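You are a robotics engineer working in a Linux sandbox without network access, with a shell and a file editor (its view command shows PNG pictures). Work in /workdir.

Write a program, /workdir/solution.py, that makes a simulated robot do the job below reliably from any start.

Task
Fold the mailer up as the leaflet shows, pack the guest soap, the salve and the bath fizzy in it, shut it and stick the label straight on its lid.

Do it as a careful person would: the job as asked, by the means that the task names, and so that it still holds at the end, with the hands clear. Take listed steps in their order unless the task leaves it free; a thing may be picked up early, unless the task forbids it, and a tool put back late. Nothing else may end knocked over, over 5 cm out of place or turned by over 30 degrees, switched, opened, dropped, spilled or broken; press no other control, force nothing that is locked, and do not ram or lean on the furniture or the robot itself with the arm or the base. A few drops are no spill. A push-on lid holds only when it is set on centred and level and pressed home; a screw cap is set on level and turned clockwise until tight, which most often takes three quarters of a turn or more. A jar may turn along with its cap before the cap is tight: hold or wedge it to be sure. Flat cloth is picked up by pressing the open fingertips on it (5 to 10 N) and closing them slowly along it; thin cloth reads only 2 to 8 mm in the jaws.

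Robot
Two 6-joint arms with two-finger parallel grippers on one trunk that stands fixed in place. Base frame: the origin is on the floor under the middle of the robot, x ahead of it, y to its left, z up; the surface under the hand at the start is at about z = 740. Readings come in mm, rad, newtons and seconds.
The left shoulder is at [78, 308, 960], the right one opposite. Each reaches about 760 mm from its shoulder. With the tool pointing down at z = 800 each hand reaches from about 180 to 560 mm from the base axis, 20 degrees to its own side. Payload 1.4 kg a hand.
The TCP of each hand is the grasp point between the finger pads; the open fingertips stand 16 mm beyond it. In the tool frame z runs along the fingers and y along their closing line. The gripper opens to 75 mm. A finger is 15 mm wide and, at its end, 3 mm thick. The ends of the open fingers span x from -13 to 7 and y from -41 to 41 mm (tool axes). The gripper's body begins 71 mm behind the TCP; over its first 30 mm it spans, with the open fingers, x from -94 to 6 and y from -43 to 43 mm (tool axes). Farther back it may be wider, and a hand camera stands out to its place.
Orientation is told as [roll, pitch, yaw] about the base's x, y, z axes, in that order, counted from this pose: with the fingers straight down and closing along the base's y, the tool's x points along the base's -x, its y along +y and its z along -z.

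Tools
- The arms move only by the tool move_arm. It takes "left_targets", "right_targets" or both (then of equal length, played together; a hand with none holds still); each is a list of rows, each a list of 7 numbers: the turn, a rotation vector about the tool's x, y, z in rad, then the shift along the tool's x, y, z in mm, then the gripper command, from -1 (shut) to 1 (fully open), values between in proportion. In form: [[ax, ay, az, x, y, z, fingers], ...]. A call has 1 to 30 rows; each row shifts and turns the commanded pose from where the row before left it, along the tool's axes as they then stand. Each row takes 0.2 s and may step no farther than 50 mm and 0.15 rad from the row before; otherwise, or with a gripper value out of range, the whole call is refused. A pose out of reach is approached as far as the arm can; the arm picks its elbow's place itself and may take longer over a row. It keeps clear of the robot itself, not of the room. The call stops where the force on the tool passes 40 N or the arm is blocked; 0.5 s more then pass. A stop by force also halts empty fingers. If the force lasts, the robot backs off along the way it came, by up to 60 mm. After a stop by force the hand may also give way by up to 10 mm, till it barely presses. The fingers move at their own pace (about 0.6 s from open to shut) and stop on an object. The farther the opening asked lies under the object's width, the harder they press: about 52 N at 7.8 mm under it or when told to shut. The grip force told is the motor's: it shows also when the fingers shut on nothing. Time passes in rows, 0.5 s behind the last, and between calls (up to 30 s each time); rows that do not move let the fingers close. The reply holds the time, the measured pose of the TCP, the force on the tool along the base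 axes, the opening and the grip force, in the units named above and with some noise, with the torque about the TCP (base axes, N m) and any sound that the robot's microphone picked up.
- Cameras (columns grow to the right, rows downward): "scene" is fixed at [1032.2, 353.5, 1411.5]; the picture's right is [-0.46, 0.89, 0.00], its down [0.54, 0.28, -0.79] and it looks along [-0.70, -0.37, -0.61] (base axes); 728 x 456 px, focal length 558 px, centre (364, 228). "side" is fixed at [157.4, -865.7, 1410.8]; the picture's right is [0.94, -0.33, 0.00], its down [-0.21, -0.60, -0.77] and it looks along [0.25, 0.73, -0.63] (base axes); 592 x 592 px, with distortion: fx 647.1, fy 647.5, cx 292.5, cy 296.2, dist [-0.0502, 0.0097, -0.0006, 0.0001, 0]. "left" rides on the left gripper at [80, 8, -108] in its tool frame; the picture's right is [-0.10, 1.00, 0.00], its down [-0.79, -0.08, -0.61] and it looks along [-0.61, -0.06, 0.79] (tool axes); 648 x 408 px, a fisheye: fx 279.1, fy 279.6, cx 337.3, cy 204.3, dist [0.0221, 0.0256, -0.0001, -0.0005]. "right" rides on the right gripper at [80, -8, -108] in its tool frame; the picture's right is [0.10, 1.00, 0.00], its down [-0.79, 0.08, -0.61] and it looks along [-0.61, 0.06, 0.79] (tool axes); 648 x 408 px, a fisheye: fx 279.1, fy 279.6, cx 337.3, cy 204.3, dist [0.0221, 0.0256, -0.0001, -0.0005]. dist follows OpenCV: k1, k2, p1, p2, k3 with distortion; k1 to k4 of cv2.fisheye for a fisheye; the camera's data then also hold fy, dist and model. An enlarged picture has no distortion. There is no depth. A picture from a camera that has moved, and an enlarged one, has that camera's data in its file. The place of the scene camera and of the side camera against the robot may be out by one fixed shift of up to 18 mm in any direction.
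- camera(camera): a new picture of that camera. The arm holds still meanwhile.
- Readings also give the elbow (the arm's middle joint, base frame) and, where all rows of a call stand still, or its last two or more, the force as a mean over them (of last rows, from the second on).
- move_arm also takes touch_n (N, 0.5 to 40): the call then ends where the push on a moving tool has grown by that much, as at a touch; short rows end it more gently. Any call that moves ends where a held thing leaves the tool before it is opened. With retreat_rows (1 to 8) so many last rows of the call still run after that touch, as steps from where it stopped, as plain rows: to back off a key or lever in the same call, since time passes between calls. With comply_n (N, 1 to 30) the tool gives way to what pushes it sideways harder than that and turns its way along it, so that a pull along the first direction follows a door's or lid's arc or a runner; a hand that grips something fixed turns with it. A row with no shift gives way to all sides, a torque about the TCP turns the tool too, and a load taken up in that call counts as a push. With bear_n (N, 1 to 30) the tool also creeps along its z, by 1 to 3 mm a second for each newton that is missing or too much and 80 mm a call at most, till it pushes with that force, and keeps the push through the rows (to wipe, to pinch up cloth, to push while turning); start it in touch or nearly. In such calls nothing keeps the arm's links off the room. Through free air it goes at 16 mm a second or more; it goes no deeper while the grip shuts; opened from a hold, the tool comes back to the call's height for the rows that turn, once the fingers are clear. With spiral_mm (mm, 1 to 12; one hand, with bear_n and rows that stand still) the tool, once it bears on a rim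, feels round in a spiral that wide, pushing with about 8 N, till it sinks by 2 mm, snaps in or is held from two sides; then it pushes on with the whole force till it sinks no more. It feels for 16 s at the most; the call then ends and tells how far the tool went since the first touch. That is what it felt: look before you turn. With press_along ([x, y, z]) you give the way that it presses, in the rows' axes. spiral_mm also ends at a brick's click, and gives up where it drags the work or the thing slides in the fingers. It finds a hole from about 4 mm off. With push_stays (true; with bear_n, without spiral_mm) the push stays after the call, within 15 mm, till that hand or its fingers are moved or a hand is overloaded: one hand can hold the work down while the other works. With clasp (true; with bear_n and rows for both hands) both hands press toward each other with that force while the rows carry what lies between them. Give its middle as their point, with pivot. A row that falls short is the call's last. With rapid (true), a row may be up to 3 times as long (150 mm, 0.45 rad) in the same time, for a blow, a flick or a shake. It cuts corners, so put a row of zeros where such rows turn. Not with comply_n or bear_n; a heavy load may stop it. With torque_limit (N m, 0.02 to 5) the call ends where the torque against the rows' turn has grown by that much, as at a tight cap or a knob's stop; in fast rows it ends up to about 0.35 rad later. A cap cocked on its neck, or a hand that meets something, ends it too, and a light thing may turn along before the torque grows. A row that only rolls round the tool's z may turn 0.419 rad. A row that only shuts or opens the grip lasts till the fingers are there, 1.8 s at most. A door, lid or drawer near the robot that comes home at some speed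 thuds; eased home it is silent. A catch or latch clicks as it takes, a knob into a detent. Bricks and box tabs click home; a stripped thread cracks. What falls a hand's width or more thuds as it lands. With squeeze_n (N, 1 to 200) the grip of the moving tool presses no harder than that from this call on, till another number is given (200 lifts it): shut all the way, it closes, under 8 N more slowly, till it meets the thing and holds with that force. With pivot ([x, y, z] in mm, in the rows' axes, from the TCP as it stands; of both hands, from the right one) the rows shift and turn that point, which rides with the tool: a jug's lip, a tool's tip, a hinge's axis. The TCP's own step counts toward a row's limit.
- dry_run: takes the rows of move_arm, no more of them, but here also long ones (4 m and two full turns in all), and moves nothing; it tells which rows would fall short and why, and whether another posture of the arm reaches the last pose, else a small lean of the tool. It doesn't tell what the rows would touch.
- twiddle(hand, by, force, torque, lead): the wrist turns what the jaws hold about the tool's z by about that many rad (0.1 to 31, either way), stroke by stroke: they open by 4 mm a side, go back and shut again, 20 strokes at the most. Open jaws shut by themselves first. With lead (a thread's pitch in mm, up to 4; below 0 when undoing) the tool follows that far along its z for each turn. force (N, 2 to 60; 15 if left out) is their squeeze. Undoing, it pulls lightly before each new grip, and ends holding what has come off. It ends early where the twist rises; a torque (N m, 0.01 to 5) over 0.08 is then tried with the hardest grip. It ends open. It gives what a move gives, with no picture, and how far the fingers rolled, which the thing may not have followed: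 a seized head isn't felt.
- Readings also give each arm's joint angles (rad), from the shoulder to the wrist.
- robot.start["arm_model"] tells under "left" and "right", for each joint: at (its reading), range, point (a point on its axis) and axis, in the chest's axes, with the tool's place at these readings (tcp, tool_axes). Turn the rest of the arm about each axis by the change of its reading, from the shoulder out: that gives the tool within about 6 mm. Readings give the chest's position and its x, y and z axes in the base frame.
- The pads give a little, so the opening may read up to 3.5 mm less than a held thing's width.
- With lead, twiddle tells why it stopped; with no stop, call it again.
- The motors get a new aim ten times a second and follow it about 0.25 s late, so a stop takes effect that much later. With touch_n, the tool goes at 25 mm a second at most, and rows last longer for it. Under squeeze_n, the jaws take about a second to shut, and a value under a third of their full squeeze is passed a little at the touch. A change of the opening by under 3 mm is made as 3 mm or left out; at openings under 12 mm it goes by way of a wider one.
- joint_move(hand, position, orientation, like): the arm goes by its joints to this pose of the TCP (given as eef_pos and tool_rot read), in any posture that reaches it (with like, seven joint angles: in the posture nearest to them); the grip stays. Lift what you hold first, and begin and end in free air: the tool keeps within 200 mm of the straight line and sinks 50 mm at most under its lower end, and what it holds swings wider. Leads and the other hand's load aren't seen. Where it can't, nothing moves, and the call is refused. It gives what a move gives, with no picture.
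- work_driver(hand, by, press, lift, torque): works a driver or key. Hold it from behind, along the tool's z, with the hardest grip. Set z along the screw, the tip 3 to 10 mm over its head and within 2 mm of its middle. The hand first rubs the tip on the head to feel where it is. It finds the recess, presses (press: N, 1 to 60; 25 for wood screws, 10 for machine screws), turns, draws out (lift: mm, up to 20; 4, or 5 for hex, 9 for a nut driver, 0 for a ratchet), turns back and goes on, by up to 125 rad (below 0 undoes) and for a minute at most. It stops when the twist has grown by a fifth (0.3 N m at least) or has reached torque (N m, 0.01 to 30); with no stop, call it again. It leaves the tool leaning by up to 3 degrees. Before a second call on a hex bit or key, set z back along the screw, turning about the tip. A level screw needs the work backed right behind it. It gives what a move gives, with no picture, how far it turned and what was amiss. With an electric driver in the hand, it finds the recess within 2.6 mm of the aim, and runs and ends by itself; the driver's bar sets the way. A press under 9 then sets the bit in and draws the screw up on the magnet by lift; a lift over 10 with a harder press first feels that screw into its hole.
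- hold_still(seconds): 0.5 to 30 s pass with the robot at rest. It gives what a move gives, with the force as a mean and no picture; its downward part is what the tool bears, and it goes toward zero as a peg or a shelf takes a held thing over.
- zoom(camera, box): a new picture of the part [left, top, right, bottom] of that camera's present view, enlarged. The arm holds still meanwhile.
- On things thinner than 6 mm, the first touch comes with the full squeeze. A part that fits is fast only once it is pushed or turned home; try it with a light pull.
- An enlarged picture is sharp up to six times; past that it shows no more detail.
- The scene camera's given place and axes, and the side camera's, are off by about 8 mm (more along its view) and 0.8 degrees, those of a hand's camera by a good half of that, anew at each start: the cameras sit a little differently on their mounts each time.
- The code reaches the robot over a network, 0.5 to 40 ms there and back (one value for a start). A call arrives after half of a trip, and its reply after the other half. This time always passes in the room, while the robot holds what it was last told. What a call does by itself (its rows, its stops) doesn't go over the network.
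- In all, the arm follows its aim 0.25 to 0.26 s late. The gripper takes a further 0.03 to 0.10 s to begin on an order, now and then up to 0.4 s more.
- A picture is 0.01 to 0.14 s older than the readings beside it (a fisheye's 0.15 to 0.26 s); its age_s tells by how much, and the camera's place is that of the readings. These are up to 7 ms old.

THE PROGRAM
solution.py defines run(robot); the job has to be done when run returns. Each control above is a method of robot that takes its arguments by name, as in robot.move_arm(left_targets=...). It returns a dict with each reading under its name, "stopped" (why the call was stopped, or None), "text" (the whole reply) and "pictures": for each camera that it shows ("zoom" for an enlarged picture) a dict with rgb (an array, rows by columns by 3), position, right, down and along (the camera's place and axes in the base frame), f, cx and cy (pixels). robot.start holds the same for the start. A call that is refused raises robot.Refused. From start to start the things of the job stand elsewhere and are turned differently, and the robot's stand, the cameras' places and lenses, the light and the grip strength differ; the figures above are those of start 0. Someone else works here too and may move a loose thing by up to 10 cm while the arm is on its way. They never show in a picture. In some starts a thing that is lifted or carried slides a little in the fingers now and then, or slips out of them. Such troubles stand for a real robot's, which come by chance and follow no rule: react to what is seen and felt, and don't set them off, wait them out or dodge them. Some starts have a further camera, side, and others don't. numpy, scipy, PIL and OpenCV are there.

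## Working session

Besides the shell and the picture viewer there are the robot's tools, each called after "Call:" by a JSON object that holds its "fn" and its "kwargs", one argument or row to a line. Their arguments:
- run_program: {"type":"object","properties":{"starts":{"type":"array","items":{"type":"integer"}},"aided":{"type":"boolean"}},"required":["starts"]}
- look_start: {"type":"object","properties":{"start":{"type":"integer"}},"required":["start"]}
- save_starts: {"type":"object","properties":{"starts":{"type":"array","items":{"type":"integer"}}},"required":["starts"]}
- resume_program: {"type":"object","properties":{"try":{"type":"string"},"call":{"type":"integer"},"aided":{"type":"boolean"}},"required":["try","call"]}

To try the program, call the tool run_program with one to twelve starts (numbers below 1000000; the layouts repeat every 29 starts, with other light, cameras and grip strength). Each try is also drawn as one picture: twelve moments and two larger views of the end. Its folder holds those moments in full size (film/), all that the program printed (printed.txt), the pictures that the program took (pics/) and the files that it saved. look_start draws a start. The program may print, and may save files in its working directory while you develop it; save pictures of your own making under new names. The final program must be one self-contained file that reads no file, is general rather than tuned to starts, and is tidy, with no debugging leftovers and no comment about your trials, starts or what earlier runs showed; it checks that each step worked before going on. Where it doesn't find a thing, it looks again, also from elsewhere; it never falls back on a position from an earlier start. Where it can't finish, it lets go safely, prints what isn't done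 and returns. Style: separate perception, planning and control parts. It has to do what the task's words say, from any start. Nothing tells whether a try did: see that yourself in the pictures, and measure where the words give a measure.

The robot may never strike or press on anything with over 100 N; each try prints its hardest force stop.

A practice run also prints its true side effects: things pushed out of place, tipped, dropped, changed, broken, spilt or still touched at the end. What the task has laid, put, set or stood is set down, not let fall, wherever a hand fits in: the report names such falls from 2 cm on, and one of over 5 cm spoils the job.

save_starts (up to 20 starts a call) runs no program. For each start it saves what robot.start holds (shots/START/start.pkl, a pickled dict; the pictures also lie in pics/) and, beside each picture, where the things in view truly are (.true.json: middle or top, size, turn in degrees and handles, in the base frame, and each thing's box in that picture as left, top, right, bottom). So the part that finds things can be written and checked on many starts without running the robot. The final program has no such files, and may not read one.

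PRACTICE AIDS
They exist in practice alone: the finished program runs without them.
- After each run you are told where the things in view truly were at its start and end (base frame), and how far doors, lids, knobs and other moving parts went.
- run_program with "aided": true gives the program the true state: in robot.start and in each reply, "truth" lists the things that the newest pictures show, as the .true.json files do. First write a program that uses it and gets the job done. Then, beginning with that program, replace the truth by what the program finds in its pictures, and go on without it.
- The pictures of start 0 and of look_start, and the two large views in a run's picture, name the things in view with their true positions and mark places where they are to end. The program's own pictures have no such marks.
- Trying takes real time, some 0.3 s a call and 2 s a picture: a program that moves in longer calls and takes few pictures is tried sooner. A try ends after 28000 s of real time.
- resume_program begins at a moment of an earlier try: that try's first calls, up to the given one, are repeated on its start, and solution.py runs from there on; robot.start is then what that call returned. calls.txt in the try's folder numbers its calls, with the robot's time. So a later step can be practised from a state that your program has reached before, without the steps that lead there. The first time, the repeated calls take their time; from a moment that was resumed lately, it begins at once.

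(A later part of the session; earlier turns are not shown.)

```bash
cd /workdir && cat src/42_room.py src/10_mailer.py; cat vw.py
```

```text
HAND_BALLS = np.array([(86, -8, -131, 21), (40, -8, -135, 8), (-50, 0, -58, 14), (-44, 0, -135, 30),
                       (-44, 0, -175, 34), *((x, y, -92, 14) for x in (-84, -44, -4) for y in (-33, 33))])
FINGER_BALLS = np.array([(0, 0, -5, 6), (-6, 0, -18, 11), (-4, 4, -38, 10), (-29, 4, -38, 10), (-6, 10, -62, 14),
                         (-42, 8, -60, 14), (-75, 10, -74, 14)])


def arm_balls(hand, angles, opening=None, bare=0.0, load=()):
    """Balls (x, y, z, radius) that fill an arm; with an opening also its fingers, but for `bare` mm."""
    tip, joints, axes = arm_chain(angles)
    balls = HAND_BALLS if opening is None else np.vstack(
        [HAND_BALLS] + [(FINGER_BALLS + (0, opening / 2, 0, 0)) * (1, side, 1, 1) for side in (-1, 1)])
    balls = np.vstack([balls[balls[:, 2] < -bare], *load])
    forearm = joints[3] + np.outer((0, 60, 120, 180), rotation(FOREARM_BEND * axes[2]) @ unit(joints[2] - joints[3]))
    centres = np.vstack([apply(tip, balls[:, :3]), joints[4] - 61 * axes[4], joints[2], forearm])
    return np.c_[centres * (1, SIDE[hand], 1), np.r_[balls[:, 3], 42, 72, 46, 36, 42, 76]]


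def mailer_points(angles):
    frames = panel_frames(angles)
    return np.vstack([apply(frames[name], panel.samples) for name, panel in PANELS.items()])


def mailer_balls(box, angles):
    """Small balls that cover the mailer."""
    return np.pad(apply(box, mailer_points(angles)), ((0, 0), (0, 1)), constant_values=CARD)


def gap_between(balls, others):
    return (cdist(balls[:, :3], others[:, :3]) - balls[:, 3:] - others[:, 3]).min()


def box_distance(points, centre, half):
    beyond = np.abs(points - centre) - half
    return np.linalg.norm(np.maximum(beyond, 0), axis=-1) + np.minimum(beyond.max(-1), 0)


TRUNK, SHOULDERS = ((0, 0, 821), (157, 440, 33)), ((60, 0, 905), (42, 342, 55))


class Room:
    """What stands around the mailer, as blocks: each a frame, a middle in it and half its size."""

    def __init__(self):
        self.blocks = {"trunk": (np.eye(4), *TRUNK), "unexplored": (on_table(0, 0, 0), 0, (2000, 2000, 70))}
        self.set_limit(560)
        self.table_edge = 0.0
        self.loads = {hand: [] for hand in HANDS}
        self.misread = {hand: np.zeros(3) for hand in HANDS}   # the robot keeps clear of itself by its readings

    def set_leaflet(self, foot):
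        board = foot @ turn_about((0, 0, 0), RIGHTWARD, -20)
        self.blocks |= {"leaflet": (board, (0, 200, 0), (245, 200, 400)), "behind": (board, (0, 320, 0), (900, 200, 400))}

    def set_limit(self, y):
        self.blocks["beyond"] = (on_table(0, y + 500, 0), 0, (2000, 500, 2000))

    def furnish(self, label, goods):
        """The label lies on its feeder, and the goods on a tray beyond which the arms don't go."""
        soap, salve, fizzy = (goods[name][:2, 3] for name in GOODS)
        tray = on_table(*(0.4 * soap + 0.3 * salve + 0.3 * fizzy), np.degrees(np.arctan2(*(soap - fizzy)[::-1])) - 106)
        del self.blocks["unexplored"]
        self.blocks["tray"] = (tray, 0, (85, 110, 15))
        self.set_limit(max(410, *apply(tray, [(*corner, 0) for corner in rectangle(85, 110)])[:, 1] + 20))
        self.set_feeder(label)

    def set_feeder(self, label):
        self.blocks |= {"feeder": (label, (0, 38, -LABEL_HEIGHT), (60, 60, 76)), "label": (label, 0, (30, 45, 1))}

    def clearance(self, points, *names):
        """How far points are from the nearest block, or from the nearest of these."""
        return np.min([box_distance((points - frame[:3, 3]) @ frame[:3, :3], middle, half)
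                       for frame, middle, half in map(self.blocks.get, names or self.blocks)], 0)

    def from_rim(self, points):
        """How near points come to the tray's rim, as seen from above."""
        frame, _, half = self.blocks["tray"]
        return np.abs(box_distance(apply(inverse(frame), points)[:, :2], 0, half[:2])).min()

    def within_bounds(self, points):
        """Whether points lie over the part of the table on which the left hand works."""
        return ((self.clearance(points, "leaflet", "behind", "beyond") > 20)
                & (points[..., 0] > self.table_edge) & (points[..., 1] > -150))

    @contextlib.contextmanager
    def loaded(self, hand, balls):
        """Meanwhile a hand carries what these balls, in the frame of its fingertips, cover."""
        self.loads[hand] = balls
        try:
            yield
        finally:
            self.loads[hand] = []

    def in_the_way(self, hand, tip, opening):
        """Balls round an arm that the other one has to keep off, both in truth and by the readings."""
        balls = arm_balls(hand, joint_angles(hand, tip), opening) + (0, 0, 0, 4)
        return np.vstack([balls, balls + (*(self.misread[hand] - self.misread[OTHER[hand]]), 0)])

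    def free(self, hand, balls):
        body = [box_distance(balls[:, :3] + self.misread[hand], *part) for part in (TRUNK, SHOULDERS)]
        return (np.min([self.clearance(balls[:, :3]), balls[:, 2] - TABLE_Z, *body], 0) - balls[:, 3]).min()

    def margin(self, hand, tip, opening=None):
        """How much room (mm) an arm has at this pose; a degree to a joint's end counts as 2 mm."""
        angles = joint_angles(hand, tip)
        ends = 2 * np.degrees(np.r_[angles - JOINT_LOW, JOINT_HIGH - angles].min())
        if ends < 0:
            return ends - separation(as_right(hand, arm_chain(angles)[0]), tip)[0]
        ends = min(ends, 10 + spare_reach(angles))
        if opening is not None:
            ends = min(ends, self.clearance(finger_edges(tip, opening)).min() + 10)
        return min(self.free(hand, arm_balls(hand, angles)), ends)

    def space(self, hand, tip, obstacles, opening=0.0):
        """The same, with these obstacles in the room."""
        return min(self.margin(hand, tip), gap_between(arm_balls(hand, joint_angles(hand, tip), opening), obstacles))

    def route(self, hand, start, goal, opening, obstacles, care=1):
        """Poses on a short way through the joints' space that keeps off the room and the obstacles."""
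        def clearance(angles):
            balls = arm_balls(hand, angles, opening, load=self.loads[hand])
            return np.array([self.free(hand, balls), gap_between(balls, obstacles)])

        def steps(*corners):
            return np.vstack([np.linspace(a, b, 2 + int(np.abs((b - a) * JOINT_LEVER).max() / 18))[1:]
                              for a, b in zip(corners, corners[1:])])

        def corners():
            """Ways round the straight one, then ways by the arm's place of rest; each with its drawback."""
            detours = np.random.default_rng(0).normal(size=(150, 6)) * np.linspace(0, 160, 150)[:, None] / JOINT_LEVER
            yield from ((0.0, first + np.outer((0.2, 0.8), last - first) + detour) for detour in detours)
            yield from ((40.0, [joint_angles(hand, rest_pose(hand)) + detour]) for detour in detours[::3])

        first, last = (joint_angles(hand, within_reach(hand, tip)) for tip in (start, goal))
        at_first, at_last = clearance(first), clearance(last)
        best, least = None, np.inf
        for lack, via in corners():
            way = steps(first, *np.clip(via, JOINT_LOW + 0.1, JOINT_HIGH - 0.05), last)
            count = np.arange(len(way))[:, None]
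            wanted = np.minimum(ELBOW_ROOM * care ** 0.5, np.minimum(at_first + 2 * care * count, at_last + 2 * count[::-1]) - 2)
            for index in np.argsort(count[:, 0] % 5, kind="stable"):
                lack += np.sum(np.maximum(wanted[index] - clearance(way[index]), 0) ** 2)
                if lack >= least:
                    break
            else:
                best, least = way, lack
                if lack == 0:
                    break
        return [as_right(hand, arm_chain(angles)[0]) for angles in best[-3::-2][::-1]] + [goal]


# ======================================================================================
# The mailer: its panels as they lie in the flat blank
# ======================================================================================

CARD, DOUBLE_WALL = 3.0, 9.8
GOODS = {"guest soap": (35, 24, 24), "salve": (24, 24, 22), "bath fizzy": (24, 24, 22)}  # half sides, height
GOOD_WIDTH, LABEL_HEIGHT, TRAY_FLOOR = 47.0, 75.0, 5.0


class Panel:
    """A stiff piece of the blank; it rises about a crease through `hinge` on its parent."""

    def __init__(self, parent, hinge, outward, outline):
        self.parent = parent
        self.hinge = np.array([*hinge, CARD / 2])
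        self.axis = np.cross([*outward, 0], [0, 0, 1.0])
        self.outline = np.array(outline, float)

    def samples(self, step=16):
        """Points that are spread evenly over the panel."""
        low, high = self.outline.min(0), self.outline.max(0)
        xs, ys = (np.linspace(a, b, 2 + int((b - a) / step)) for a, b in zip(low, high))
        return [(x, y, CARD / 2) for x in xs for y in ys
                if cv2.pointPolygonTest(self.outline.astype(np.float32), (x, y), True) > -4]


def make_panels():
    def both_halves(half):
        return half + [(-x, y) for x, y in half[::-1] if abs(x) > 1e-6]

    panels = {
        "bottom": Panel(None, (0, 0), (0, 1), both_halves([(98, -56.5), (98, 56.5)])),
        "front": Panel("bottom", (0, -56.5), (0, -1),
                       both_halves(arc(0, -114.3, 11, 90, 0) + [(95, -114.3), (95, -56.5)])),
        "back": Panel("bottom", (0, 56.5), (0, 1), both_halves([(95, 56.5), (95, 114.3)])),
        "lid": Panel("back", (0, 114.3), (0, 1), both_halves([(87, 114.3), (87, 223)])),
        "tuck": Panel("lid", (0, 223), (0, 1), both_halves([(82, 223)] + arc(60, 252, 22, 0, 90))),
    }
    ear = [(95, 59.5), (142, 59.5), (147, 64.5), (147, 96), (122, 110), (95, 112)]
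    wings = [
        ("front ear", "front", 95, [(x, -y) for x, y in ear[::-1]]),
        ("back ear", "back", 95, ear),
        ("outer", "bottom", 98, [(98, -56.5), (101, -57.7), (156, -57.7), (156, 57.7),
                                 (101, 57.7), (98, 56.5)]),
        ("top", "{} outer", 156, [(156, -54), (163, -54), (163, 54), (156, 54)]),
        ("inner", "{} top", 163, [(163, -54), (218.5, -50.5), (218.5, 50.5), (163, 54)]),
        ("flap", "lid", 87, [(87, 116), (95, 117.5), (105, 123), (115, 132.5), (125, 145.5),
                             (135, 162), (135, 199), (87, 216)]),
    ]
    for hand, side in SIDE.items():
        for name, parent, crease, outline in wings:
            panels[f"{hand} {name}"] = Panel(parent.format(hand), (side * crease, 0), (side, 0),
                                             [(side * x, y) for x, y in outline[::side]])
    return panels


PANELS = make_panels()
SLOTS = [np.array([(89, 18), (93.5, 18), (93.5, 41), (89, 41)]) * (sx, sy)
         for sx in (-1, 1) for sy in (-1, 1)]


def panel_frames(angles):
    """Where each panel of the flat blank is carried by these angles of the creases and of the bottom (degrees)."""
    pitch, roll = angles.get("pitch", 0.0), angles.get("roll", 0.0)
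    frames = {"bottom": turn_about((0, 56.5 * np.tanh(2 * pitch), 0), RIGHTWARD, -pitch)
              @ turn_about((98 * np.tanh(2 * roll), 0, 0), FORWARD, -roll)}
    for name, panel in PANELS.items():
        if panel.parent:
            frames[name] = frames[panel.parent] @ turn_about(panel.hinge, panel.axis,
                                                             angles.get(name, 0.0))
    return frames


import sys; sys.path.insert(0,'/workdir')
from lib import *
import lib,pickle,glob,time
np.set_printoptions(suppress=True, linewidth=170, precision=1)
def load(d,want=''):
    out=[]
    with open(d+'/views.pkl','rb') as f:
        while True:
            try: x=pickle.load(f)
            except EOFError: return out
            if want in x['tag']:
                v=View.__new__(View); v.__dict__.update(x); v.rgb=cv2.imdecode(x['rgb'],1).astype(np.float32); out.append(v)
def montage(ims,cols,w=480,name='/workdir/tmp/m.png'):
    ims=[cv2.resize(np.clip(i,0,255).astype(np.uint8),(w,int(i.shape[0]*w/i.shape[1])),interpolation=cv2.INTER_AREA) for i in ims]; h=max(i.shape[0] for i in ims)
    ims=[np.pad(i,((0,h-i.shape[0]),(0,0),(0,0))) for i in ims]; ims+=[ims[0]*0]*(-len(ims)%cols)
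    cv2.imwrite(name,np.vstack([np.hstack(ims[i:i+cols]) for i in range(0,len(ims),cols)])[:,:,::-1])
def tr(V,name):
    for v in V:
        for t in v.truth:
            if t['name']==name: return np.array([*t['centre'][:2],t['yaw']])
import io
class Up(pickle.Unpickler):
    def persistent_load(s,n): return getattr(lib,n)
def ck(path): return Up(io.BytesIO(pickle.load(open(path,'rb'))['blob'])).load()
L=pickle.load(open('/workdir/tmp/layouts.pkl','rb'))
def start_views(s):
    V={c:View(p) for c,p in pickle.load(open(f'/workdir/shots/{s}/start.pkl','rb'))['pictures'].items()}
    for v in V.values(): v.rgb=v.rgb*white_balance(v)
    return V
def true_room(s):
    l=L[s]; r=Room(); G={n:on_table(*p[:2],y)@pose((0,0,5)) for n,(p,y) in l['goods'].items()}
    r.set_leaflet(l['leaflet']); r.blocks|={n:(G[n],0,GOODS[n]) for n in G}; r.furnish(l['label']@pose((0,0,75)),G); r.table_edge=apply(l['box'],mailer_points({}))[:,0].min()-10; r.goods=G; return r
SHORT={'front wall':'front','back wall':'back','lid':'lid'}
def tname(n):
    n=n.replace('mailer ','')
    return SHORT.get(n,n.replace('wall top','top').replace(' wall','').replace('lid wing','flap').replace('lid ','').replace('tuck flap','tuck'))
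def abbr(n): return ''.join(w[0] for w in n.split()) if ' ' in n else n
def observations(d):
    """lazy list of observations: dict(n,hand,names,tag,raw views)"""
    out={}
    with open(d+'/views.pkl','rb') as f:
        while True:
            try: x=pickle.load(f)
            except EOFError: break
            if x['obs']: out.setdefault(x['obs'][0],[]).append(x)
    return out
def decode(xs):
    V={}
    for x in xs:
        v=View.__new__(View); v.__dict__.update(x); v.rgb=(cv2.imdecode(x['rgb'],1)*x['gain']).astype(np.float32); V[x['cam']]=v
    return V
def true_state(V):
    v0=list(V.values())[0]
    T={t['name']:t for v in V.values() for t in v.truth}; m=T.get('mailer')
    P={tname(n):t for n,t in T.items() if 'now' in t}; A={n:t['now'] for n,t in P.items()}|{'pitch':m['tilt']}; B=on_table(*m['centre'][:2],m['yaw'])
    for w in('front','back'):
        ears=[n for n in P if n.endswith(w+' ear') or w=='back' and 'flap' in n]
        if w not in P and ears:
            def err(a):
                fr=panel_frames(v0.angles|A|{w:a}); return sum(np.linalg.norm(apply(B@fr[n],[*(PANELS[n].outline.min(0)+PANELS[n].outline.max(0))/2,1.5])-P[n]['centre'])**2 for n in ears)
            A[w]=float(min(np.arange(0,140),key=err))
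    return v0.gauge@B,A
def wire(v,box,angles,col=(255,0,0),im=None):
    im=np.clip(v.rgb,0,255).astype(np.uint8).copy() if im is None else im; fr=panel_frames(angles)
    for n,p in PANELS.items(): cv2.polylines(im,[np.round(16*v.pixels(apply(box@fr[n],rim(p.outline,1.5)))).astype(np.int32)],True,col,1,cv2.LINE_AA,4)
    return im
def why(room,hand,tip,opening=None):
    a=joint_angles(hand,tip); e=2*np.degrees(np.r_[a-JOINT_LOW,JOINT_HIGH-a]); C={f'J{e.argmin()%6+1}{"-+"[e.argmin()//6]}':e.min(),'reach':10+spare_reach(a)}
    B=arm_balls(hand,a); d=B[:,2]-TABLE_Z-B[:,3]; C[f'table{d.argmin()}']=d.min()
    for n,(f,m,h) in room.blocks.items():
        d=box_distance((B[:,:3]-f[:3,3])@f[:3,:3],m,h)-B[:,3]; C[f'{n[:4]}{d.argmin()}']=d.min()
    k=min(C,key=C.get); return f'{C[k]:.0f}{k}'
```

```bash
cd /workdir && cat > tmp/c1.py <<'E'
from vw import *
import sys
d='runs/'+sys.argv[1]
job=ck(d+'/ck_raise_walls.pkl')
print('model tray',place_of(job.room.blocks['tray'][0]))
trays=[]
with open(d+'/views.pkl','rb') as f:
    while True:
        try: x=pickle.load(f)
        except Exception: break
        for t in x['truth']:
            if t['name']=='gift order tray' and x['gauge'] is not None: trays.append((x['n'],x['gauge']@on_table(*t['centre'][:2],t['yaw']),t['size']))
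T0=[t for t in trays if t[0]<110][-1]; T1=[t for t in trays if t[0]>250][0]
print('true tray',T0[0],place_of(T0[1]),T1[0],place_of(T1[1]),T0[2])
h=np.array(T0[2])/2
for n,xs in observations(d).items():
    if not 80<n<T1[0]+5: continue
    class S: pass
    V={}
    for x in xs: s=S(); s.__dict__.update(x); V[x['cam']]=s
    try: B,A=true_state(V)
    except Exception as e: print(n,'--'); continue
    ang=xs[0]['angles']|A; fr=panel_frames(ang); out=[]
    for T in(T0,T1):
        D={k:box_distance(apply(inverse(T[1])@B@fr[k],np.array(p.samples))-(0,0,h[2]),0,h).min() for k,p in PANELS.items()}; k=min(D,key=D.get); out.append(f'{k} {D[k]:.0f}')
    print(n,xs[0]['tag'],place_of(B),out,'model',job.room.clearance(apply(B,mailer_points(ang)),'tray').min().round())
E
./py tmp/c1.py 107_start102; ./py tmp/c1.py 107_start106; grep -a "plan_place" runs/107_start102/log.txt runs/107_start106/log.txt | cut -c1-140
```

```text
model tray [482.8 204.1   4.7]
true tray 95 [477.7 202.9   4.9] 374 [465.3 224.7  -5.1] [170.0, 220.0, 14.0]
90 place_blank [ 291.  -197.1  -56.1] ['left flap 62', 'left flap 94'] model 65.0
105 place_blank [ 286.2 -147.2  -74.1] ['left flap 51', 'left flap 78'] model 52.0
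125 place_blank [ 287.6 -105.2  -88.1] ['left back ear 46', 'left inner 37'] model 50.0
145 place_blank [ 298.6 -105.   -88.1] ['left back ear 42', 'left inner 27'] model 45.0
155 take_flap [ 298.6 -105.   -88.1] ['left back ear 42', 'left inner 27'] model 45.0
184 catch_wall [ 379.2 -141.7  -97.1] ['left inner 10', 'left inner 44'] model 13.0
203 raise_walls [ 366.1 -137.9  -99.1] ['left inner 10', 'left inner 40'] model 11.0
210 take_front_wall [ 366.1 -137.9  -99.1] ['left inner 10', 'left inner 40'] model 11.0
222 fold_ears [ 353.6 -106.1  -88.1] ['left inner -0', 'left inner 6'] model 5.0
231 fold_ears [ 357.5 -103.   -87.1] ['left inner -1', 'left inner 2'] model 4.0
240 press_ears [ 356.5 -103.1  -87.1] ['left inner 0', 'left inner 2'] model 5.0
247 press_ears [ 356.5 -102.1  -87.1] ['left inner 0', 'left inner 1'] model 5.0
255 press_ears [ 355.5 -102.1  -87.1] ['left inner 1', 'left inner 1'] model 6.0
263 fold_ears [ 355.5 -102.1  -87.1] ['left inner 1', 'left inner 1'] model 6.0
272 fold_ears [ 355.5 -102.1  -87.1] ['left inner 1', 'left inner 1'] model 6.0
281 fold_left_ears [ 354.5 -102.1  -87.1] ['left inner 2', 'left inner 1'] model 7.0
293 check_walls [ 378.8 -117.7  -79.1] ['left inner 9', 'left inner 14'] model 13.0
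307 check_walls [ 378.8 -120.7  -79.1] ['left inner 9', 'left inner 17'] model 14.0
324 hold_side [ 376.8 -119.7  -79.1] ['left inner 11', 'left inner 16'] model 16.0
336 check_walls [ 352.2 -146.1  -89.1] ['left inner 13', 'left inner 46'] model 15.0
350 check_walls [ 351.3 -148.1  -89.1] ['left inner 105', 'left inner 136'] model 106.0
model tray [519.9 259.4 114.2]
true tray 98 [519.4 252.  114.3] 347 [520.6 266.  110.3] [170.0, 220.0, 14.0]
93 place_blank [ 288.6  -42.  -114.7] ['left inner 21', 'left inner 23'] model 24.0
108 place_blank [286.7 -33.  -85.7] ['left flap 16', 'left flap 34'] model 23.0
123 place_blank [285.8 -29.  -85.7] ['left flap 12', 'left flap 30'] model 19.0
133 take_flap [285.8 -29.  -85.7] ['left flap 12', 'left flap 30'] model 19.0
155 catch_wall [398.  -91.4 -97.7] ['left inner 8', 'left inner 26'] model 15.0
174 raise_walls [ 384.   -89.3 -100.7] ['left inner 11', 'left inner 27'] model 17.0
181 take_front_wall [ 384.   -89.3 -100.7] ['left inner 11', 'left inner 27'] model 17.0
193 fold_ears [355.6 -43.9 -93.7] ['left inner 11', 'left inner 14'] model 14.0
202 fold_ears [359.6 -43.  -92.7] ['left inner 10', 'left inner 13'] model 13.0
211 press_ears [358.6 -42.9 -92.7] ['left inner 11', 'left inner 14'] model 14.0
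218 press_ears [358.6 -42.9 -92.7] ['left inner 10', 'left inner 14'] model 14.0
226 fold_ears [358.6 -42.9 -92.7] ['left inner 10', 'left inner 14'] model 14.0
235 fold_ears [359.6 -42.  -92.7] ['left inner 9', 'left inner 13'] model 13.0
244 fold_left_ears [357.6 -41.9 -91.7] ['left inner 14', 'left inner 18'] model 17.0
254 check_walls [357.6 -41.9 -92.7] ['left inner 11', 'left inner 14'] model 14.0
268 check_walls [355.6 -42.9 -93.7] ['left inner 10', 'left inner 14'] model 14.0
284 hold_side [354.6 -43.9 -93.7] ['left inner 12', 'left inner 15'] model 15.0
294 check_walls [354.6 -43.9 -93.7] ['left inner 12', 'left inner 15'] model 15.0
308 check_walls [353.6 -45.9 -92.7] ['left outer 63', 'left outer 73'] model 68.0
328 hold_side [354.6 -45.9 -92.7] ['left outer 88', 'left outer 103'] model 95.0
339 move_box [384.9 -24.3 -89.7] ['left outer 57', 'left outer 74'] model 64.0
runs/107_start102/log.txt:    plan_place flat 291,-197,-56 (-62) -> 295,-105,-88 (21) 1.3s
runs/107_start102/log.txt:    plan_place walls 298,-105,-88 (-36) -> 372,-147,-97 (25) 2.6s
runs/107_start102/log.txt:    plan_place ears 365,-139,-100 (4) -> 350,-96,-88 (13) 4.7s
runs/107_start102/log.txt:    plan_place right side 354,-103,-87 (14) -> 376,-120,-79 (25) 2.7s
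runs/107_start102/log.txt:    plan_place left side 377,-121,-79 (11) -> 353,-147,-90 (25) 2.0s
runs/107_start102/log.txt:    plan_place lid 350,-149,-89 (-31) -> 386,-25,-88 (15) 2.0s
runs/107_start106/log.txt:    plan_place flat 289,-42,-115 (-159) -> 286,-28,-85 (19) 1.4s
runs/107_start106/log.txt:    plan_place walls 285,-29,-85 (-48) -> 389,-94,-96 (26) 3.2s
runs/107_start106/log.txt:    plan_place ears 384,-89,-100 (15) -> 356,-40,-93 (21) 4.3s
runs/107_start106/log.txt:    plan_place packing 353,-46,-93 (19) -> 385,-24,-90 (50) 1.5s
runs/107_start106/log.txt:    plan_place lid 384,-24,-90 (15) -> 387,-16,-89 (16) 2.1s
```

```bash
cd /workdir && ls runs/117_start176/pics | grep png | tr '\n' ' ' | sed 's/.png//g' | cut -c1-1500; cat runs/117_start176/pics/$(ls runs/117_start176/pics | grep zoom | grep json | head -1) | tr -d ' \n' | cut -c1-500; ls shots/2 shots/2/pics; head -c 600 shots/2/pics/000_scene.true.json | tr -d ' \n'; sed -n 150,153p runs/117_start176/calls.txt | cut -c1-200
```

```text
000_left 000_right 000_scene 000_side 003_scene 005_right 007_left 009_side 013_left 016_left 020_left 024_left 028_left 031_left 035_left 038_left 043_right 047_right 050_right 054_right 057_right 061_right 064_right 068_right 071_right 075_scene 076_zoom 077_zoom 080_scene 082_side 084_left 086_scene 088_side 091_left 094_right 096_scene 098_side 101_right 104_zoom 105_right 106_left 107_zoom 119_zoom 120_right 121_left 122_zoom 124_zoom 125_right 126_left 127_zoom 137_zoom 138_right 140_left 141_zoom 150_zoom 151_right 152_left 153_zoom 161_zoom 162_right 163_left 164_zoom 187_zoom 188_right 189_left 190_zoom 197_zoom 198_right 199_left 200_zoom 211_zoom 212_right 213_left 214_zoom 220_zoom 221_right 222_left 223_zoom 227_zoom 228_right 229_left 230_zoom 241_zoom 242_right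 243_left 244_zoom 255_zoom 256_right 257_left 258_zoom 265_zoom 266_right 267_left 268_zoom 272_zoom 273_right 274_left 275_zoom 280_zoom 281_right 282_left 283_zoom 290_zoom 291_right 292_left 293_zoom 299_zoom 300_right 301_left 302_zoom 311_zoom 312_right 313_left 314_zoom 326_zoom 327_right 328_left 329_zoom 346_zoom 347_right 348_left 349_zoom 358_zoom 359_right 360_left 361_zoom 373_zoom 374_right 375_left 376_zoom 393_zoom 394_right 395_left 396_zoom 404_zoom 405_right 406_left 407_zoom 410_left 424_zoom 425_right 426_left 427_zoom 434_left 436_left 438_scene 440_side 443_left 446_left 458_zoom 459_right 460_left 461_zoom 469_left 482_zoom 483_right 484_left 485_zoom 494_zoom 495_right 496_left 49
{"position":[142.6,-1211.2,1518.4],"right":[0.9602,-0.2792,0.0],"down":[-0.1486,-0.5111,-0.8466],"along":[0.2363,0.8129,-0.5323],"f":1965.7,"cx":414.2,"cy":97.8,"age_s":0.079}
shots/2:
pics
start.pkl

shots/2/pics:
000_left.json
000_left.png
000_left.true.json
000_right.json
000_right.png
000_right.true.json
000_scene.json
000_scene.png
000_scene.true.json
000_side.json
000_side.png
000_side.true.json
{"time_s":0.0,"things":[{"name":"mailer","centre":[387.0,-167.0,741.0],"size":[196.0,113.0,3.0],"yaw":-59.0,"tilt":0,"foot_top_z":[740.0,743.0],"box":[269,236,378,307]},{"name":"guestsoap","centre":[347.0,208.0,757.0],"size":[70.0,48.0,24.0],"yaw":61.0,"tilt":0,"foot_top_z":[745.0,769.0],"box":[440,378,478,426]},{"name":"mailerinside","top":[390.0,-165.0,743.0],"size":[152.0,86.0],"yaw":-59.0},{"name":"salve","centre":[388.0,142.0,756.0],"size":[48.0,48.0,22.0],"yaw":53.0,"tilt":0,"foot_top_z":[745.0,767.0],"box":[40150 215.4 s move_arm
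151 220.9 s hold_still
152 223.1 s move_arm
153 224.7 s move_arm
```

```bash
cd /workdir && cat src/45_folds.py
```

```text
# The strokes below are laid out in the box frame for the right hand; `for_hand` mirrors them.

class Waypoint:
    """Where a hand is to be, how far open, and with what force (N) it is to push there.

    With `finger`, the position is that of the inner face of the finger that lies in that direction.
    """

    def __init__(self, position, heading, lean=(0, 0), opening=0.0, force=(0, 0, 0), finger=None):
        self.pose = grip(position, heading, lean)
        if finger is not None:
            self.pose = self.pose @ pose((0, -np.sign(self.pose[:3, 1] @ finger) * opening / 2, 0))
        self.opening = opening
        self.force = np.array(force, float)

    def but(self, shift=(0, 0, 0), back=0.0, **changes):
        """A copy that is shifted, drawn back along the fingers, or otherwise changed."""
        result = copy.copy(self)
        vars(result).update(changes)
        result.pose = pose(shift) @ result.pose @ pose((0, 0, -back))
        return result

    def against(self, direction, newtons=0.0):
        """A copy whose fingertips' foremost corner in that direction, not their middle, is there."""
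        reach = np.abs(np.asarray(direction) @ self.pose[:3, :2]) @ (TIP_WIDTH / 2, TIP_THICKNESS)
        return self.but(-reach * np.asarray(direction), force=newtons * np.asarray(direction))


def for_hand(hand, stroke):
    if hand == "right":
        return stroke
    flip = np.diag([-1.0, 1.0, 1.0, 1.0])
    return [step.but(pose=flip @ step.pose @ MIRROR, force=flip[:3, :3] @ step.force) for step in stroke]


def placed(frame, stroke):
    return [step.but(pose=frame @ step.pose) for step in stroke]


def pushing_panel(name, spot, angles, heading, lean, newtons=0.0):
    """Shut fingertips on the outer face of a panel, at a spot given as in the flat blank."""
    frame = panel_frames(angles)[name]
    return Waypoint(apply(frame, (*spot, 0)), heading, lean).against(frame[:3, 2], newtons)


def pin_down(spot, heading, lean, against=(0, 0)):
    """A fingertip comes down on the flat card and keeps it from sliding."""
    touch = Waypoint((*spot, CARD), heading, lean).against(DOWN)
    stroke = [touch.but((0, 0, 70)), touch.but((0, 0, 6)), touch.but(force=15 * DOWN)]
    return stroke + any(against) * [touch.but(force=20 * DOWN + 6 * np.array([*against, 0]))]


def plan_pin(room, hand, box, spots, obstacles, against=(0, 0)):
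    """The most upright pin, on the earliest of these spots, that leaves the arm enough room."""
    def merit(choice):
        rank, heading, *lean = choice
        above, low = (box @ step.pose for step in for_hand(hand, pin_down(spots[rank], heading, lean)[:2]))
        angles = joint_angles(hand, low)
        space = min(room.margin(hand, above), room.margin(hand, low), gap_between(arm_balls(hand, angles), obstacles),
                    gap_between(arm_balls(hand, angles, 0.0, 30), obstacles) + 8)
        return min(space, 22) - 0.1 * np.hypot(*lean) - 0.01 * abs(heading) - 2 * rank

    rank, heading, *lean = max(itertools.product(range(len(spots)), range(-90, 31, 15), range(0, 49, 8),
                                                        range(-32, 9, 8)), key=merit)
    return pin_down(spots[rank], heading, lean, against)


def drag(hand, motion, newtons, spot, heading, *lean):
    """A fingertip presses on the mailer and takes part in this motion of it over the table."""
    touch = Waypoint(spot, heading, lean).against(DOWN)
    way = place_of(motion) * (SIDE[hand], 1, SIDE[hand]) * DRAG_EXCESS
    poses = [moved(np.eye(4), *share * way) @ touch.pose for share in np.linspace(0, 1, 5)]
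    pull = newtons * DOWN + 6 * unit(poses[-1][:3, 3] - poses[0][:3, 3])
    end = touch.but(pose=poses[-1])
    return ([touch.but((0, 0, 70)), touch.but((0, 0, 6)), touch.but(force=newtons * DOWN)]
            + [touch.but(pose=p, force=pull) for p in poses] + [end.but((0, 0, 6)), end.but((0, 0, 80))])


def plan_drag(room, box, goal, newtons):
    """For each hand, its stroke in a drag by both; the farther apart they press, the better the blank turns."""
    def options(hand, spot):
        for heading, *lean in itertools.product(range(-120, 1, 30), (-12, 0, 12, 25), (-25, -10, 8, 24)):
            stroke = drag(hand, inverse(box) @ goal, newtons, (*spot, CARD), heading, *lean)
            tips = [box @ step.pose for step in for_hand(hand, stroke[:2] + stroke[-2:])]
            space = min(25, *(min(room.margin(hand, tip, 0.0), tip[0, 3] - room.table_edge) for tip in tips))
            yield (space - np.hypot(*lean) / 10 + spot[0] / 12, stroke,
                   [room.in_the_way(hand, tip, 0.0) for tip in tips[1:3]])

    def best(hand):
        return [option for spot in ((195, 0), (140, 0), (120, 85), (72, 20), (72, 170))
                for option in sorted(options(hand, spot), key=lambda option: -option[0])[:8]]

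    left, right = max(itertools.product(*map(best, HANDS)),
                      key=lambda pair: pair[0][0] + pair[1][0] + min(20, *map(gap_between, pair[0][2], pair[1][2])))
    return {"left": left[1], "right": right[1]}


def bracing_flap(angle, thrust=THRUST, press=0.0):
    """One finger presses against the flap's cut edge, so that friction takes the flap along."""
    along = cosd(angle) * RIGHTWARD - sind(angle) * DOWN
    return Waypoint((87, 172, 0.5) + 48 * along, -90, (11, 0), FORK, press * DOWN - thrust * along, finger=RIGHTWARD)


def brace_flap():
    """The fingertip, firmly on the table, slides up to the flat flap."""
    beside = bracing_flap(0, 0).but((4, 0, 0))
    return [beside.but((0, 0, 60)), beside.but((0, 0, 5)), *3 * [beside.but(force=13 * DOWN)],
            *(bracing_flap(0, thrust, 13) for thrust in (3, 6, 9, THRUST))]


def lift_flap():
    """The strokes that bend the braced flap up, and that let it back."""
    return ([bracing_flap(0, THRUST, press) for press in range(12, 0, -1)] + [*map(bracing_flap, range(0, 46, 9))],
            [bracing_flap(34), bracing_flap(22), bracing_flap(18, 4), bracing_flap(18, -2)])


def scoop_flap():
    """One finger goes in under the bent-up flap."""
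    def fork(x, z, lean):
        return Waypoint((x, 175, z), -90, (lean, 0), FORK, finger=RIGHTWARD)

    return [fork(146, 20, 25), fork(143, 3, 35), fork(124, 3, 38), fork(112, 11, 40), fork(103, 16, 40)]


def holding_flap(wall, flap, slant, opening=0.0, newtons=0.0):
    """Fingers round a lid flap; at no slant they come from the side, at 90 degrees from the tuck."""
    spot = np.array([107, 175, CARD / 2])
    frames = panel_frames({"back": wall, "right flap": flap})
    flat = Waypoint(spot, -90, (90, 0), opening, newtons * frames["back"][:3, 2])
    return flat.but(pose=frames["right flap"] @ turn_about(spot, (0, 0, 1), slant) @ flat.pose)


def swing_lid(start, end, opening=0.0, effort=1 / 36):
    """The hand on the flap goes from one (wall, flap, slant) to another."""
    return [holding_flap(*hold, opening, effort * hold[0]) for hold in np.linspace(start, end, 8)]


def best_hold(room, hand, box, holds):
    """The first of these holds on the flap that leaves the arm enough room, or else most; and that room."""
    return max(((min(16, room.margin(hand, box @ for_hand(hand, [holding_flap(*hold)])[0].pose)), hold)
                for hold in holds), key=lambda option: option[0])


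def plan_heave(room, hand, box, goal, start=0, slants=range(-2, 31, 2)):
    """The holds with which a hand takes the lid, bends it up, lets it rest and, at `goal`, leans it back."""
    def option(wall, slant):
        rest = sprung_back(wall)
        spaces, holds = zip(*(best_hold(room, hand, frame, [(angle, flap, slant) for flap in flaps])
                              for frame, angle, flaps in ((box, start, (50, 57, 65)), (box, wall, (24, 32, 40)),
                                                          (goal, rest, (25, 33)), (goal, rest - 25, (45, 52, 60)),
                                                          (box, wall / 2, (42,)))))
        return min(spaces) + wall / 3 - abs(slant) / 100, holds[:4]

    return max(itertools.starmap(option, itertools.product(range(78, 95, 4), slants)))[1]


def plan_second_heave(room, hand, box, first=56):
    """The holds with which a hand takes the half-raised lid, bends it over, and flattens the flap again."""
    for least, wall, last, slant, flap in itertools.product((10, 0), range(116, 90, -4), range(76, 89, 4),
                                                            range(22, 51, 4), (24, 32, 40)):
        start, bent, slack = (first, flap, slant), (wall, -7, slant), (last, -13, slant)
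        stroke = for_hand(hand, leave_flap(slack) + swing_lid(bent, slack) + swing_lid(start, bent))
        if all(room.margin(hand, box @ step.pose) > least for step in stroke):
            return start, bent, slack
    raise Failure("the back wall can't be bent over here")


def regrip_flap(hold):
    """The hand turns wide open, or its lower finger would bear the lid and drag it along."""
    return [holding_flap(*hold, opening).but((-opening / 3, 0, 0)) for opening in (51, 51, 34, 17, 0, 0)]


def retake_flap(hold, flap):
    """The hand comes steeply to a flap that stands at this angle, and so keeps off what is beside the mailer."""
    pinch = holding_flap(*hold)
    around = pinch.but((holding_flap(hold[0], flap, hold[2]).pose - pinch.pose)[:3, 3], opening=52)
    return [around.but(back=50), around, pinch]


def leave_flap(hold):
    return [holding_flap(hold[0], 0, hold[2], 50).but(back=back) for back in (0, 45)]


def catch_front_wall():
    """One finger presses the raised wall down to a known height, the other goes in under its edge."""
    def fork(y, z, opening, lean=25):
        return Waypoint((66, y, z), 0, (10, -lean), opening, finger=FORWARD)

    return [fork(-124, 85, 65), fork(-126, 17, 48), fork(-100, 12, 44), fork(-96, 17, 24), fork(-82, 32, 8),
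            fork(-74, 38, 0)]


def holding_front(angle, radius=36.0, opening=0.0, x=60.0, slant=34.0):
    """Fingers that pinch the front wall from above, their tips `radius` from its crease."""
    spot = np.array([x, -56.5 - radius, CARD / 2])
    flat = Waypoint(spot, 0, (0, -90), opening)
    return flat.but(pose=panel_frames({"front": angle})["front"] @ turn_about(spot, (0, 0, 1), slant) @ flat.pose)


def anchor_front_wall(angle):
    """The half-raised wall is held down on the table, by a hand that leans away from the lid."""
    return holding_front(angle, 42, 0, 66, 14).but(force=4 * DOWN)


def pushing_front_ear(wall, ear):
    heading, *lean = (np.interp(ear, (-25, 142), ends) for ends in ((-45, 0), (30, 20), (-5, -4)))
    return pushing_panel("right front ear", (133, -84), {"front": wall, "right front ear": ear}, heading, lean,
                         max(ear, 0) / 75)


def pushing_back_ear(wall, ear, name="right back ear", spot=(134, 89)):
    heading, *lean = (np.interp(ear, (-25, 50, 142), values) for values in
                      ((-95, -78, -10 - 1.3 * wall), (38, 38, 46), (30 - 0.4 * wall, -30, -30)))
    return pushing_panel(name, spot, {"back": wall, name: ear}, heading, lean, max(ear, 0) / 75)


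def pushing_flap(wall, flap):
    step = pushing_back_ear(wall, flap, "right flap", (124, 178))
    return step.but(force=3.5 * step.force)


def fold_ear(name, wall, degrees):
    """The stroke that pushes a wall's ear or the lid's flap round, and the one that leaves it."""
    push = functools.partial({"front": pushing_front_ear, "back": pushing_back_ear, "lid": pushing_flap}[name], wall)
    approach = [(25, -15, 60)] if name == "front" else [(45, 0, 60), (25, 0, 5)]
    slack = sprung_back(degrees) - 25
    clear = push(slack).but((0, 0, 25), back=30)
    return ([*map(push(-25).but, approach), *map(push, np.linspace(-25, degrees, 9))],
            [*map(push, np.linspace(degrees, slack, 4)), clear, clear.but((30, 0, 50))])


def bridging_ears(wall, newtons=0.0, more=0.0):
    """The rear finger's slanting edge lies on the back ear's; with the wall up the other lies on the front ear's.

    By bearing higher up on the ear's edge, the finger stands the wall up by `more` degrees.
    """
    ear = panel_frames({"back": wall + more, "right back ear": 90})["right back ear"]
    spot = apply(ear, (138 - more, 101 + 0.55 * more, CARD / 2))
    step = Waypoint(spot - (0, 4, 0), -180, (47, 0), 24, newtons * DOWN, finger=-FORWARD)
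    return step.but(pose=step.pose @ pose((22, 0, 15)))


def stand_back_wall(wall, more=0.0):
    """The fingers follow the back ear down and forward, till they bear on both ears."""
    touch = bridging_ears(wall - more, 0, more)
    return [touch.but((20, 0, 40)), touch.but((0, 0, 5))] + [
        bridging_ears(*step, more) for step in (*np.linspace((wall - more, 4), (87, 9), 5), (87, 16))]


def holding_ears(opening=0.0):
    """Fingers that pinch the ends of both ears."""
    return Waypoint((95, 4, 6), -90, (0, -28), opening)


def take_ears():
    return [holding_ears(56).but(back=60), holding_ears(56), holding_ears(8), holding_ears()]


def inner_wall(outer, bend):
    return panel_frames({"right outer": outer, "right top": bend / 2, "right inner": bend / 2})["right inner"]


def holding_wing(outer, bend, opening=0.0, more_slant=0.0):
    """Fingers that pinch the wing's free end; the hand slants to the front, or it would catch on the lid."""
    flat = Waypoint((200, -10, CARD / 2), -90, (90, 0), opening)
    return flat.but(pose=inner_wall(outer, bend) @ turn_about(flat.pose[:3, 3], DOWN, 27 + more_slant) @ flat.pose,
                    force=-RIGHTWARD * outer / 30)


def scoop_wing():
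    """One finger goes in under the wing's bent-up end."""
    def fork(x, z, lean):
        return Waypoint((x, 0, z), -90, (lean, 0), FORK, finger=RIGHTWARD)

    return [fork(230, 75, 28), fork(230, 12, 28), fork(204, 9, 34), fork(197, 16, 38),
            holding_wing(12, 42, 14), holding_wing(12, 42)]


def raise_wing(more_slant=0.0):
    return [holding_wing(*hold) for hold in np.linspace((12, 42, 0, 0), (92, 8, 0, more_slant), 7)]


def leave_wing():
    slack = holding_wing(56, 18).but(force=np.zeros(3))
    return [holding_wing(74, 14), slack, slack.but(opening=20), slack.but(back=32, opening=20)]


def roll_wing():
    """The inner finger pushes the wing up and over, till it stands between the fingers like a roof."""
    def lead(outer, bend, lean, opening, reach=35):
        return Waypoint(apply(inner_wall(outer, bend), (163 + reach, -22, 0)), -90, (lean, -21), opening,
                        finger=-RIGHTWARD)

    return [lead(35, 15, 20, 0, 74), lead(35, 15, 25, 0), lead(53, 22, 25, 30), lead(72, 45, 25, 55),
            lead(82, 70, 28, 58), lead(82, 100, 28, 58), lead(84, 108, 26, 48),
            lead(89, 120, 18, 40, 36), lead(90, 140, 5, 33, 39)]


def roll_wing_again():
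    """The outer finger stands up a wing that has sprung open, and the roll goes on from there."""
    rest = roll_wing()[5:]
    return [rest[0].but((42, 0, 60)), rest[0].but((42, 0, 6)), *rest]


def squeeze_wing(lift):
    """The fingers close the roof into a double wall, and rise so that its tabs don't drag on the floor."""
    steps = [Waypoint((x, -22, z), -90, (lean, -21), opening, finger=-RIGHTWARD).but((0, 0, lift * (z - 20) / 4))
             for x, z, lean, opening in ((74, 20, -2, 29), (80, 22, -1, 22), (86, 24, 1, 15), (90, 24, 2, DOUBLE_WALL))]
    return steps + [steps[-1].but(opening=3)]


def holding_side(newtons=0.0):
    """Fingers that pinch a double wall and push it down."""
    return Waypoint((94.5, -22, 22), -90, (0, -21), 0.0, newtons * DOWN)


def take_side():
    around = holding_side().but(opening=30)
    return [around.but((0, 0, 70)), around, holding_side()]


def pressing_side(newtons):
    """Shut fingertips come down on top of a double wall."""
    touch = Waypoint((93, -18, 62), -70, (1, -19))
    return [touch.but((0, 0, 35)), touch.but((0, 0, 5)), touch.but(force=newtons * DOWN)]


def holding_tuck(lid, tuck, slant, radius=12.0, opening=0.0):
    """Fingers that pinch the tuck, their tips `radius` from its crease: below zero they clamp the lid, too."""
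    spot = np.array([32, 223 + radius, CARD / 2])
    flat = Waypoint(spot, 0, (0, 90), opening)
    frame = panel_frames({"back": 89, "lid": lid, "tuck": tuck})["tuck"]
    return flat.but(pose=frame @ turn_about(spot, DOWN, slant) @ flat.pose)


def clamp_tuck():
    around = holding_tuck(0, 0, 22, -12, 40)
    return [around.but(back=75), around, around.but(opening=0.0), around.but(opening=0.0, force=5 * DOWN)]


def straddling_tuck(lid, tuck, opening, lean):
    """The front finger is on the tuck, the other one behind the lid."""
    frame = panel_frames({"back": 89, "lid": lid, "tuck": tuck})["tuck"]
    return Waypoint(apply(frame, (36, 265, 0)), 0, (15, lean), opening, finger=FORWARD)


def with_lid(angle, stroke):
    """A stroke that is laid out for the upright lid, for one that is lowered by this angle."""
    return placed(turn_about((0, 56.5, 59.3), RIGHTWARD, angle), stroke)


def square_flap(angle, lid=0.0):
    """Fingers pinch a folded flap from the front, below the tuck's way, and so set it to this angle."""
    around = holding_flap(89, angle, 15 + lid, 30).but((0, -8, lid / 2 - 22))
    return with_lid(lid, [around.but(back=55), around, around.but(opening=0.0)])


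def roll_tuck(lid=0.0):
    """The front finger pushes the half-bent tuck round, till tuck and lid stand between the fingers like a roof."""
    steps = [straddling_tuck(*step, max(lean, lid - 49)) for *step, lean in (
        (0, 44, 50, -28), (2, 70, 60, -24), (3, 100, 60, -18), (3, 125, 55, -10), (3, 150, 35, -7))]
    return with_lid(lid, [steps[0].but((0, 8, 12), back=15), *steps])


def pressing_lid(lid, radius, opening=0.0, lean=0.0, newtons=0.0):
    """The rear finger is on the lid, `radius` from its hinge."""
    spot = apply(panel_frames({"back": 89, "lid": lid})["lid"], (30, 114.3 + radius, 0))
    return Waypoint(spot, 0, (12, lean), opening, newtons * DOWN, finger=-FORWARD)


def lower_lid(start=0.0):
    """The lid is swung down by that roof, and the tuck let go only once it is inside the front wall."""
    swing = [roll_tuck(max(start, angle))[-1].but(force=3 * DOWN) for angle in (12, 28, 42)]
    return swing + [pressing_lid(*step) for step in (
        (62, 72, 32, -48, 3), (77, 72, 32, -46, 4), (77, 74, 33, -26, 4), (76, 75, 37, -10, 3), (76, 76, 42, 0, 3),
        (77, 78, 60, 0, 3), (91, 80, 64, 0, 6), (91, 80, 64, 0, 22))]


def press_lid(angle):
    """Shut fingertips press the lid home near its front edge."""
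    touch = pressing_lid(angle, 92)
    return [touch.but((0, 0, 45)), touch.but((0, 0, 5)), pressing_lid(91, 95, newtons=4), pressing_lid(91, 95, newtons=22)]
```

```bash
cd /workdir && cat > tmp/c2.py <<'E'
from vw import *
import sys,json
d='runs/'+sys.argv[1]+'/pics/'; lay=int(sys.argv[1].split('start')[1])%29
T=[t for f in glob.glob(f'shots/{lay}/pics/*.true.json') for t in json.load(open(f))['things'] if t['name']=='gift order tray'][0]
F=on_table(*T['centre'][:2],T['yaw']); sc=json.load(open(d+'000_scene.json'))
x0,y0=T['centre'][:2]; X,Y=np.meshgrid(np.arange(x0+160,x0-200,-1.),np.arange(y0+120,y0-240,-1.),indexing='ij'); P=np.stack([X,Y,0*X+748],-1)
ims=[]
for f in sorted(glob.glob(d+'*zoom.json')):
    j=json.load(open(f)); n=int(f.split('/')[-1][:3])
    if np.abs(np.array(j['position'])-sc['position']).max()>5 or not int(sys.argv[2])<n<int(sys.argv[3]): continue
    im=cv2.imread(f[:-4]+'png')[:,:,::-1]; Q=(P-j['position'])@np.array([j['right'],j['down'],j['along']]).T
    u=(j['f']*Q[...,0]/Q[...,2]+j['cx']).astype(np.float32); v=(j['f']*Q[...,1]/Q[...,2]+j['cy']).astype(np.float32)
    r=cv2.remap(im,u,v,cv2.INTER_LINEAR); c=apply(F,[(*p,0) for p in rectangle(85,110)])
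    cv2.polylines(r,[np.c_[y0+120-c[:,1],x0+160-c[:,0]].astype(np.int32)],True,(255,0,0),1); cv2.putText(r,str(n),(5,20),0,.7,(255,255,0),2); ims.append(r)
montage(ims,6,260)
E
./py tmp/c2.py 117_start176 140 400
```

```text
Traceback (most recent call last):
  File "/workdir/tmp/c2.py", line 4, in <module>
    T=[t for f in glob.glob(f'shots/{lay}/pics/*.true.json') for t in json.load(open(f))['things'] if t['name']=='gift order tray'][0]
      ~~~~~~~~~~~~~~~~~~~~~~~~~~~~~~~~~~~~~~~~~~~~~~~~~~~~~~~~~~~~~~~~~~~~~~~~~~~~~~~~~~~~~~~~~~~~~~~~~~~~~~~~~~~~~~~~~~~~~~~~~~~~~^^^
IndexError: list index out of range
```

View /workdir/tmp/m.png

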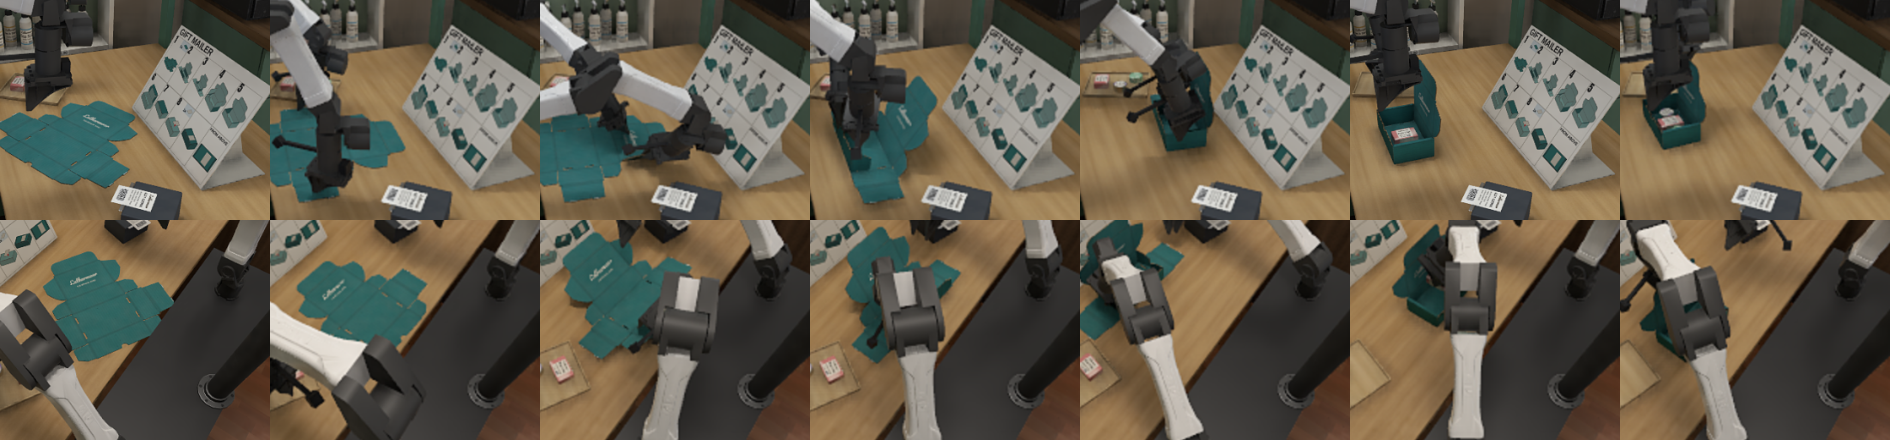

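```bash
cd /workdir && cat > tmp/c2.py <<'E'
from vw import *
import sys,json
d='runs/'+sys.argv[1]+'/pics/'; lay=int(sys.argv[1].split('start')[1])%29
F=true_room(lay).blocks['tray'][0]; sc=json.load(open(d+f'000_{sys.argv[4]}.json'))
x0,y0=F[:2,3]; X,Y=np.meshgrid(np.arange(x0+160,x0-200,-1.),np.arange(y0+120,y0-240,-1.),indexing='ij'); P=np.stack([X,Y,0*X+748],-1)
ims=[]
for f in sorted(glob.glob(d+'*zoom.json')):
    j=json.load(open(f)); n=int(f.split('/')[-1][:3])
    if np.abs(np.array(j['position'])-sc['position']).max()>5 or not int(sys.argv[2])<n<int(sys.argv[3]): continue
    im=cv2.imread(f[:-4]+'png')[:,:,::-1]; Q=(P-j['position'])@np.array([j['right'],j['down'],j['along']]).T
    u=(j['f']*Q[...,0]/Q[...,2]+j['cx']).astype(np.float32); v=(j['f']*Q[...,1]/Q[...,2]+j['cy']).astype(np.float32)
    r=cv2.remap(im,u,v,cv2.INTER_LINEAR); c=apply(F,[(*p,0) for p in rectangle(85,110)])
    cv2.polylines(r,[np.c_[y0+120-c[:,1],x0+160-c[:,0]].astype(np.int32)],True,(255,0,0),1); cv2.putText(r,str(n),(5,20),0,.7,(255,255,0),2); ims.append(r)
montage(ims,7,230)
E
./py tmp/c2.py 117_start176 140 400 scene
```

```text
(no output)
```

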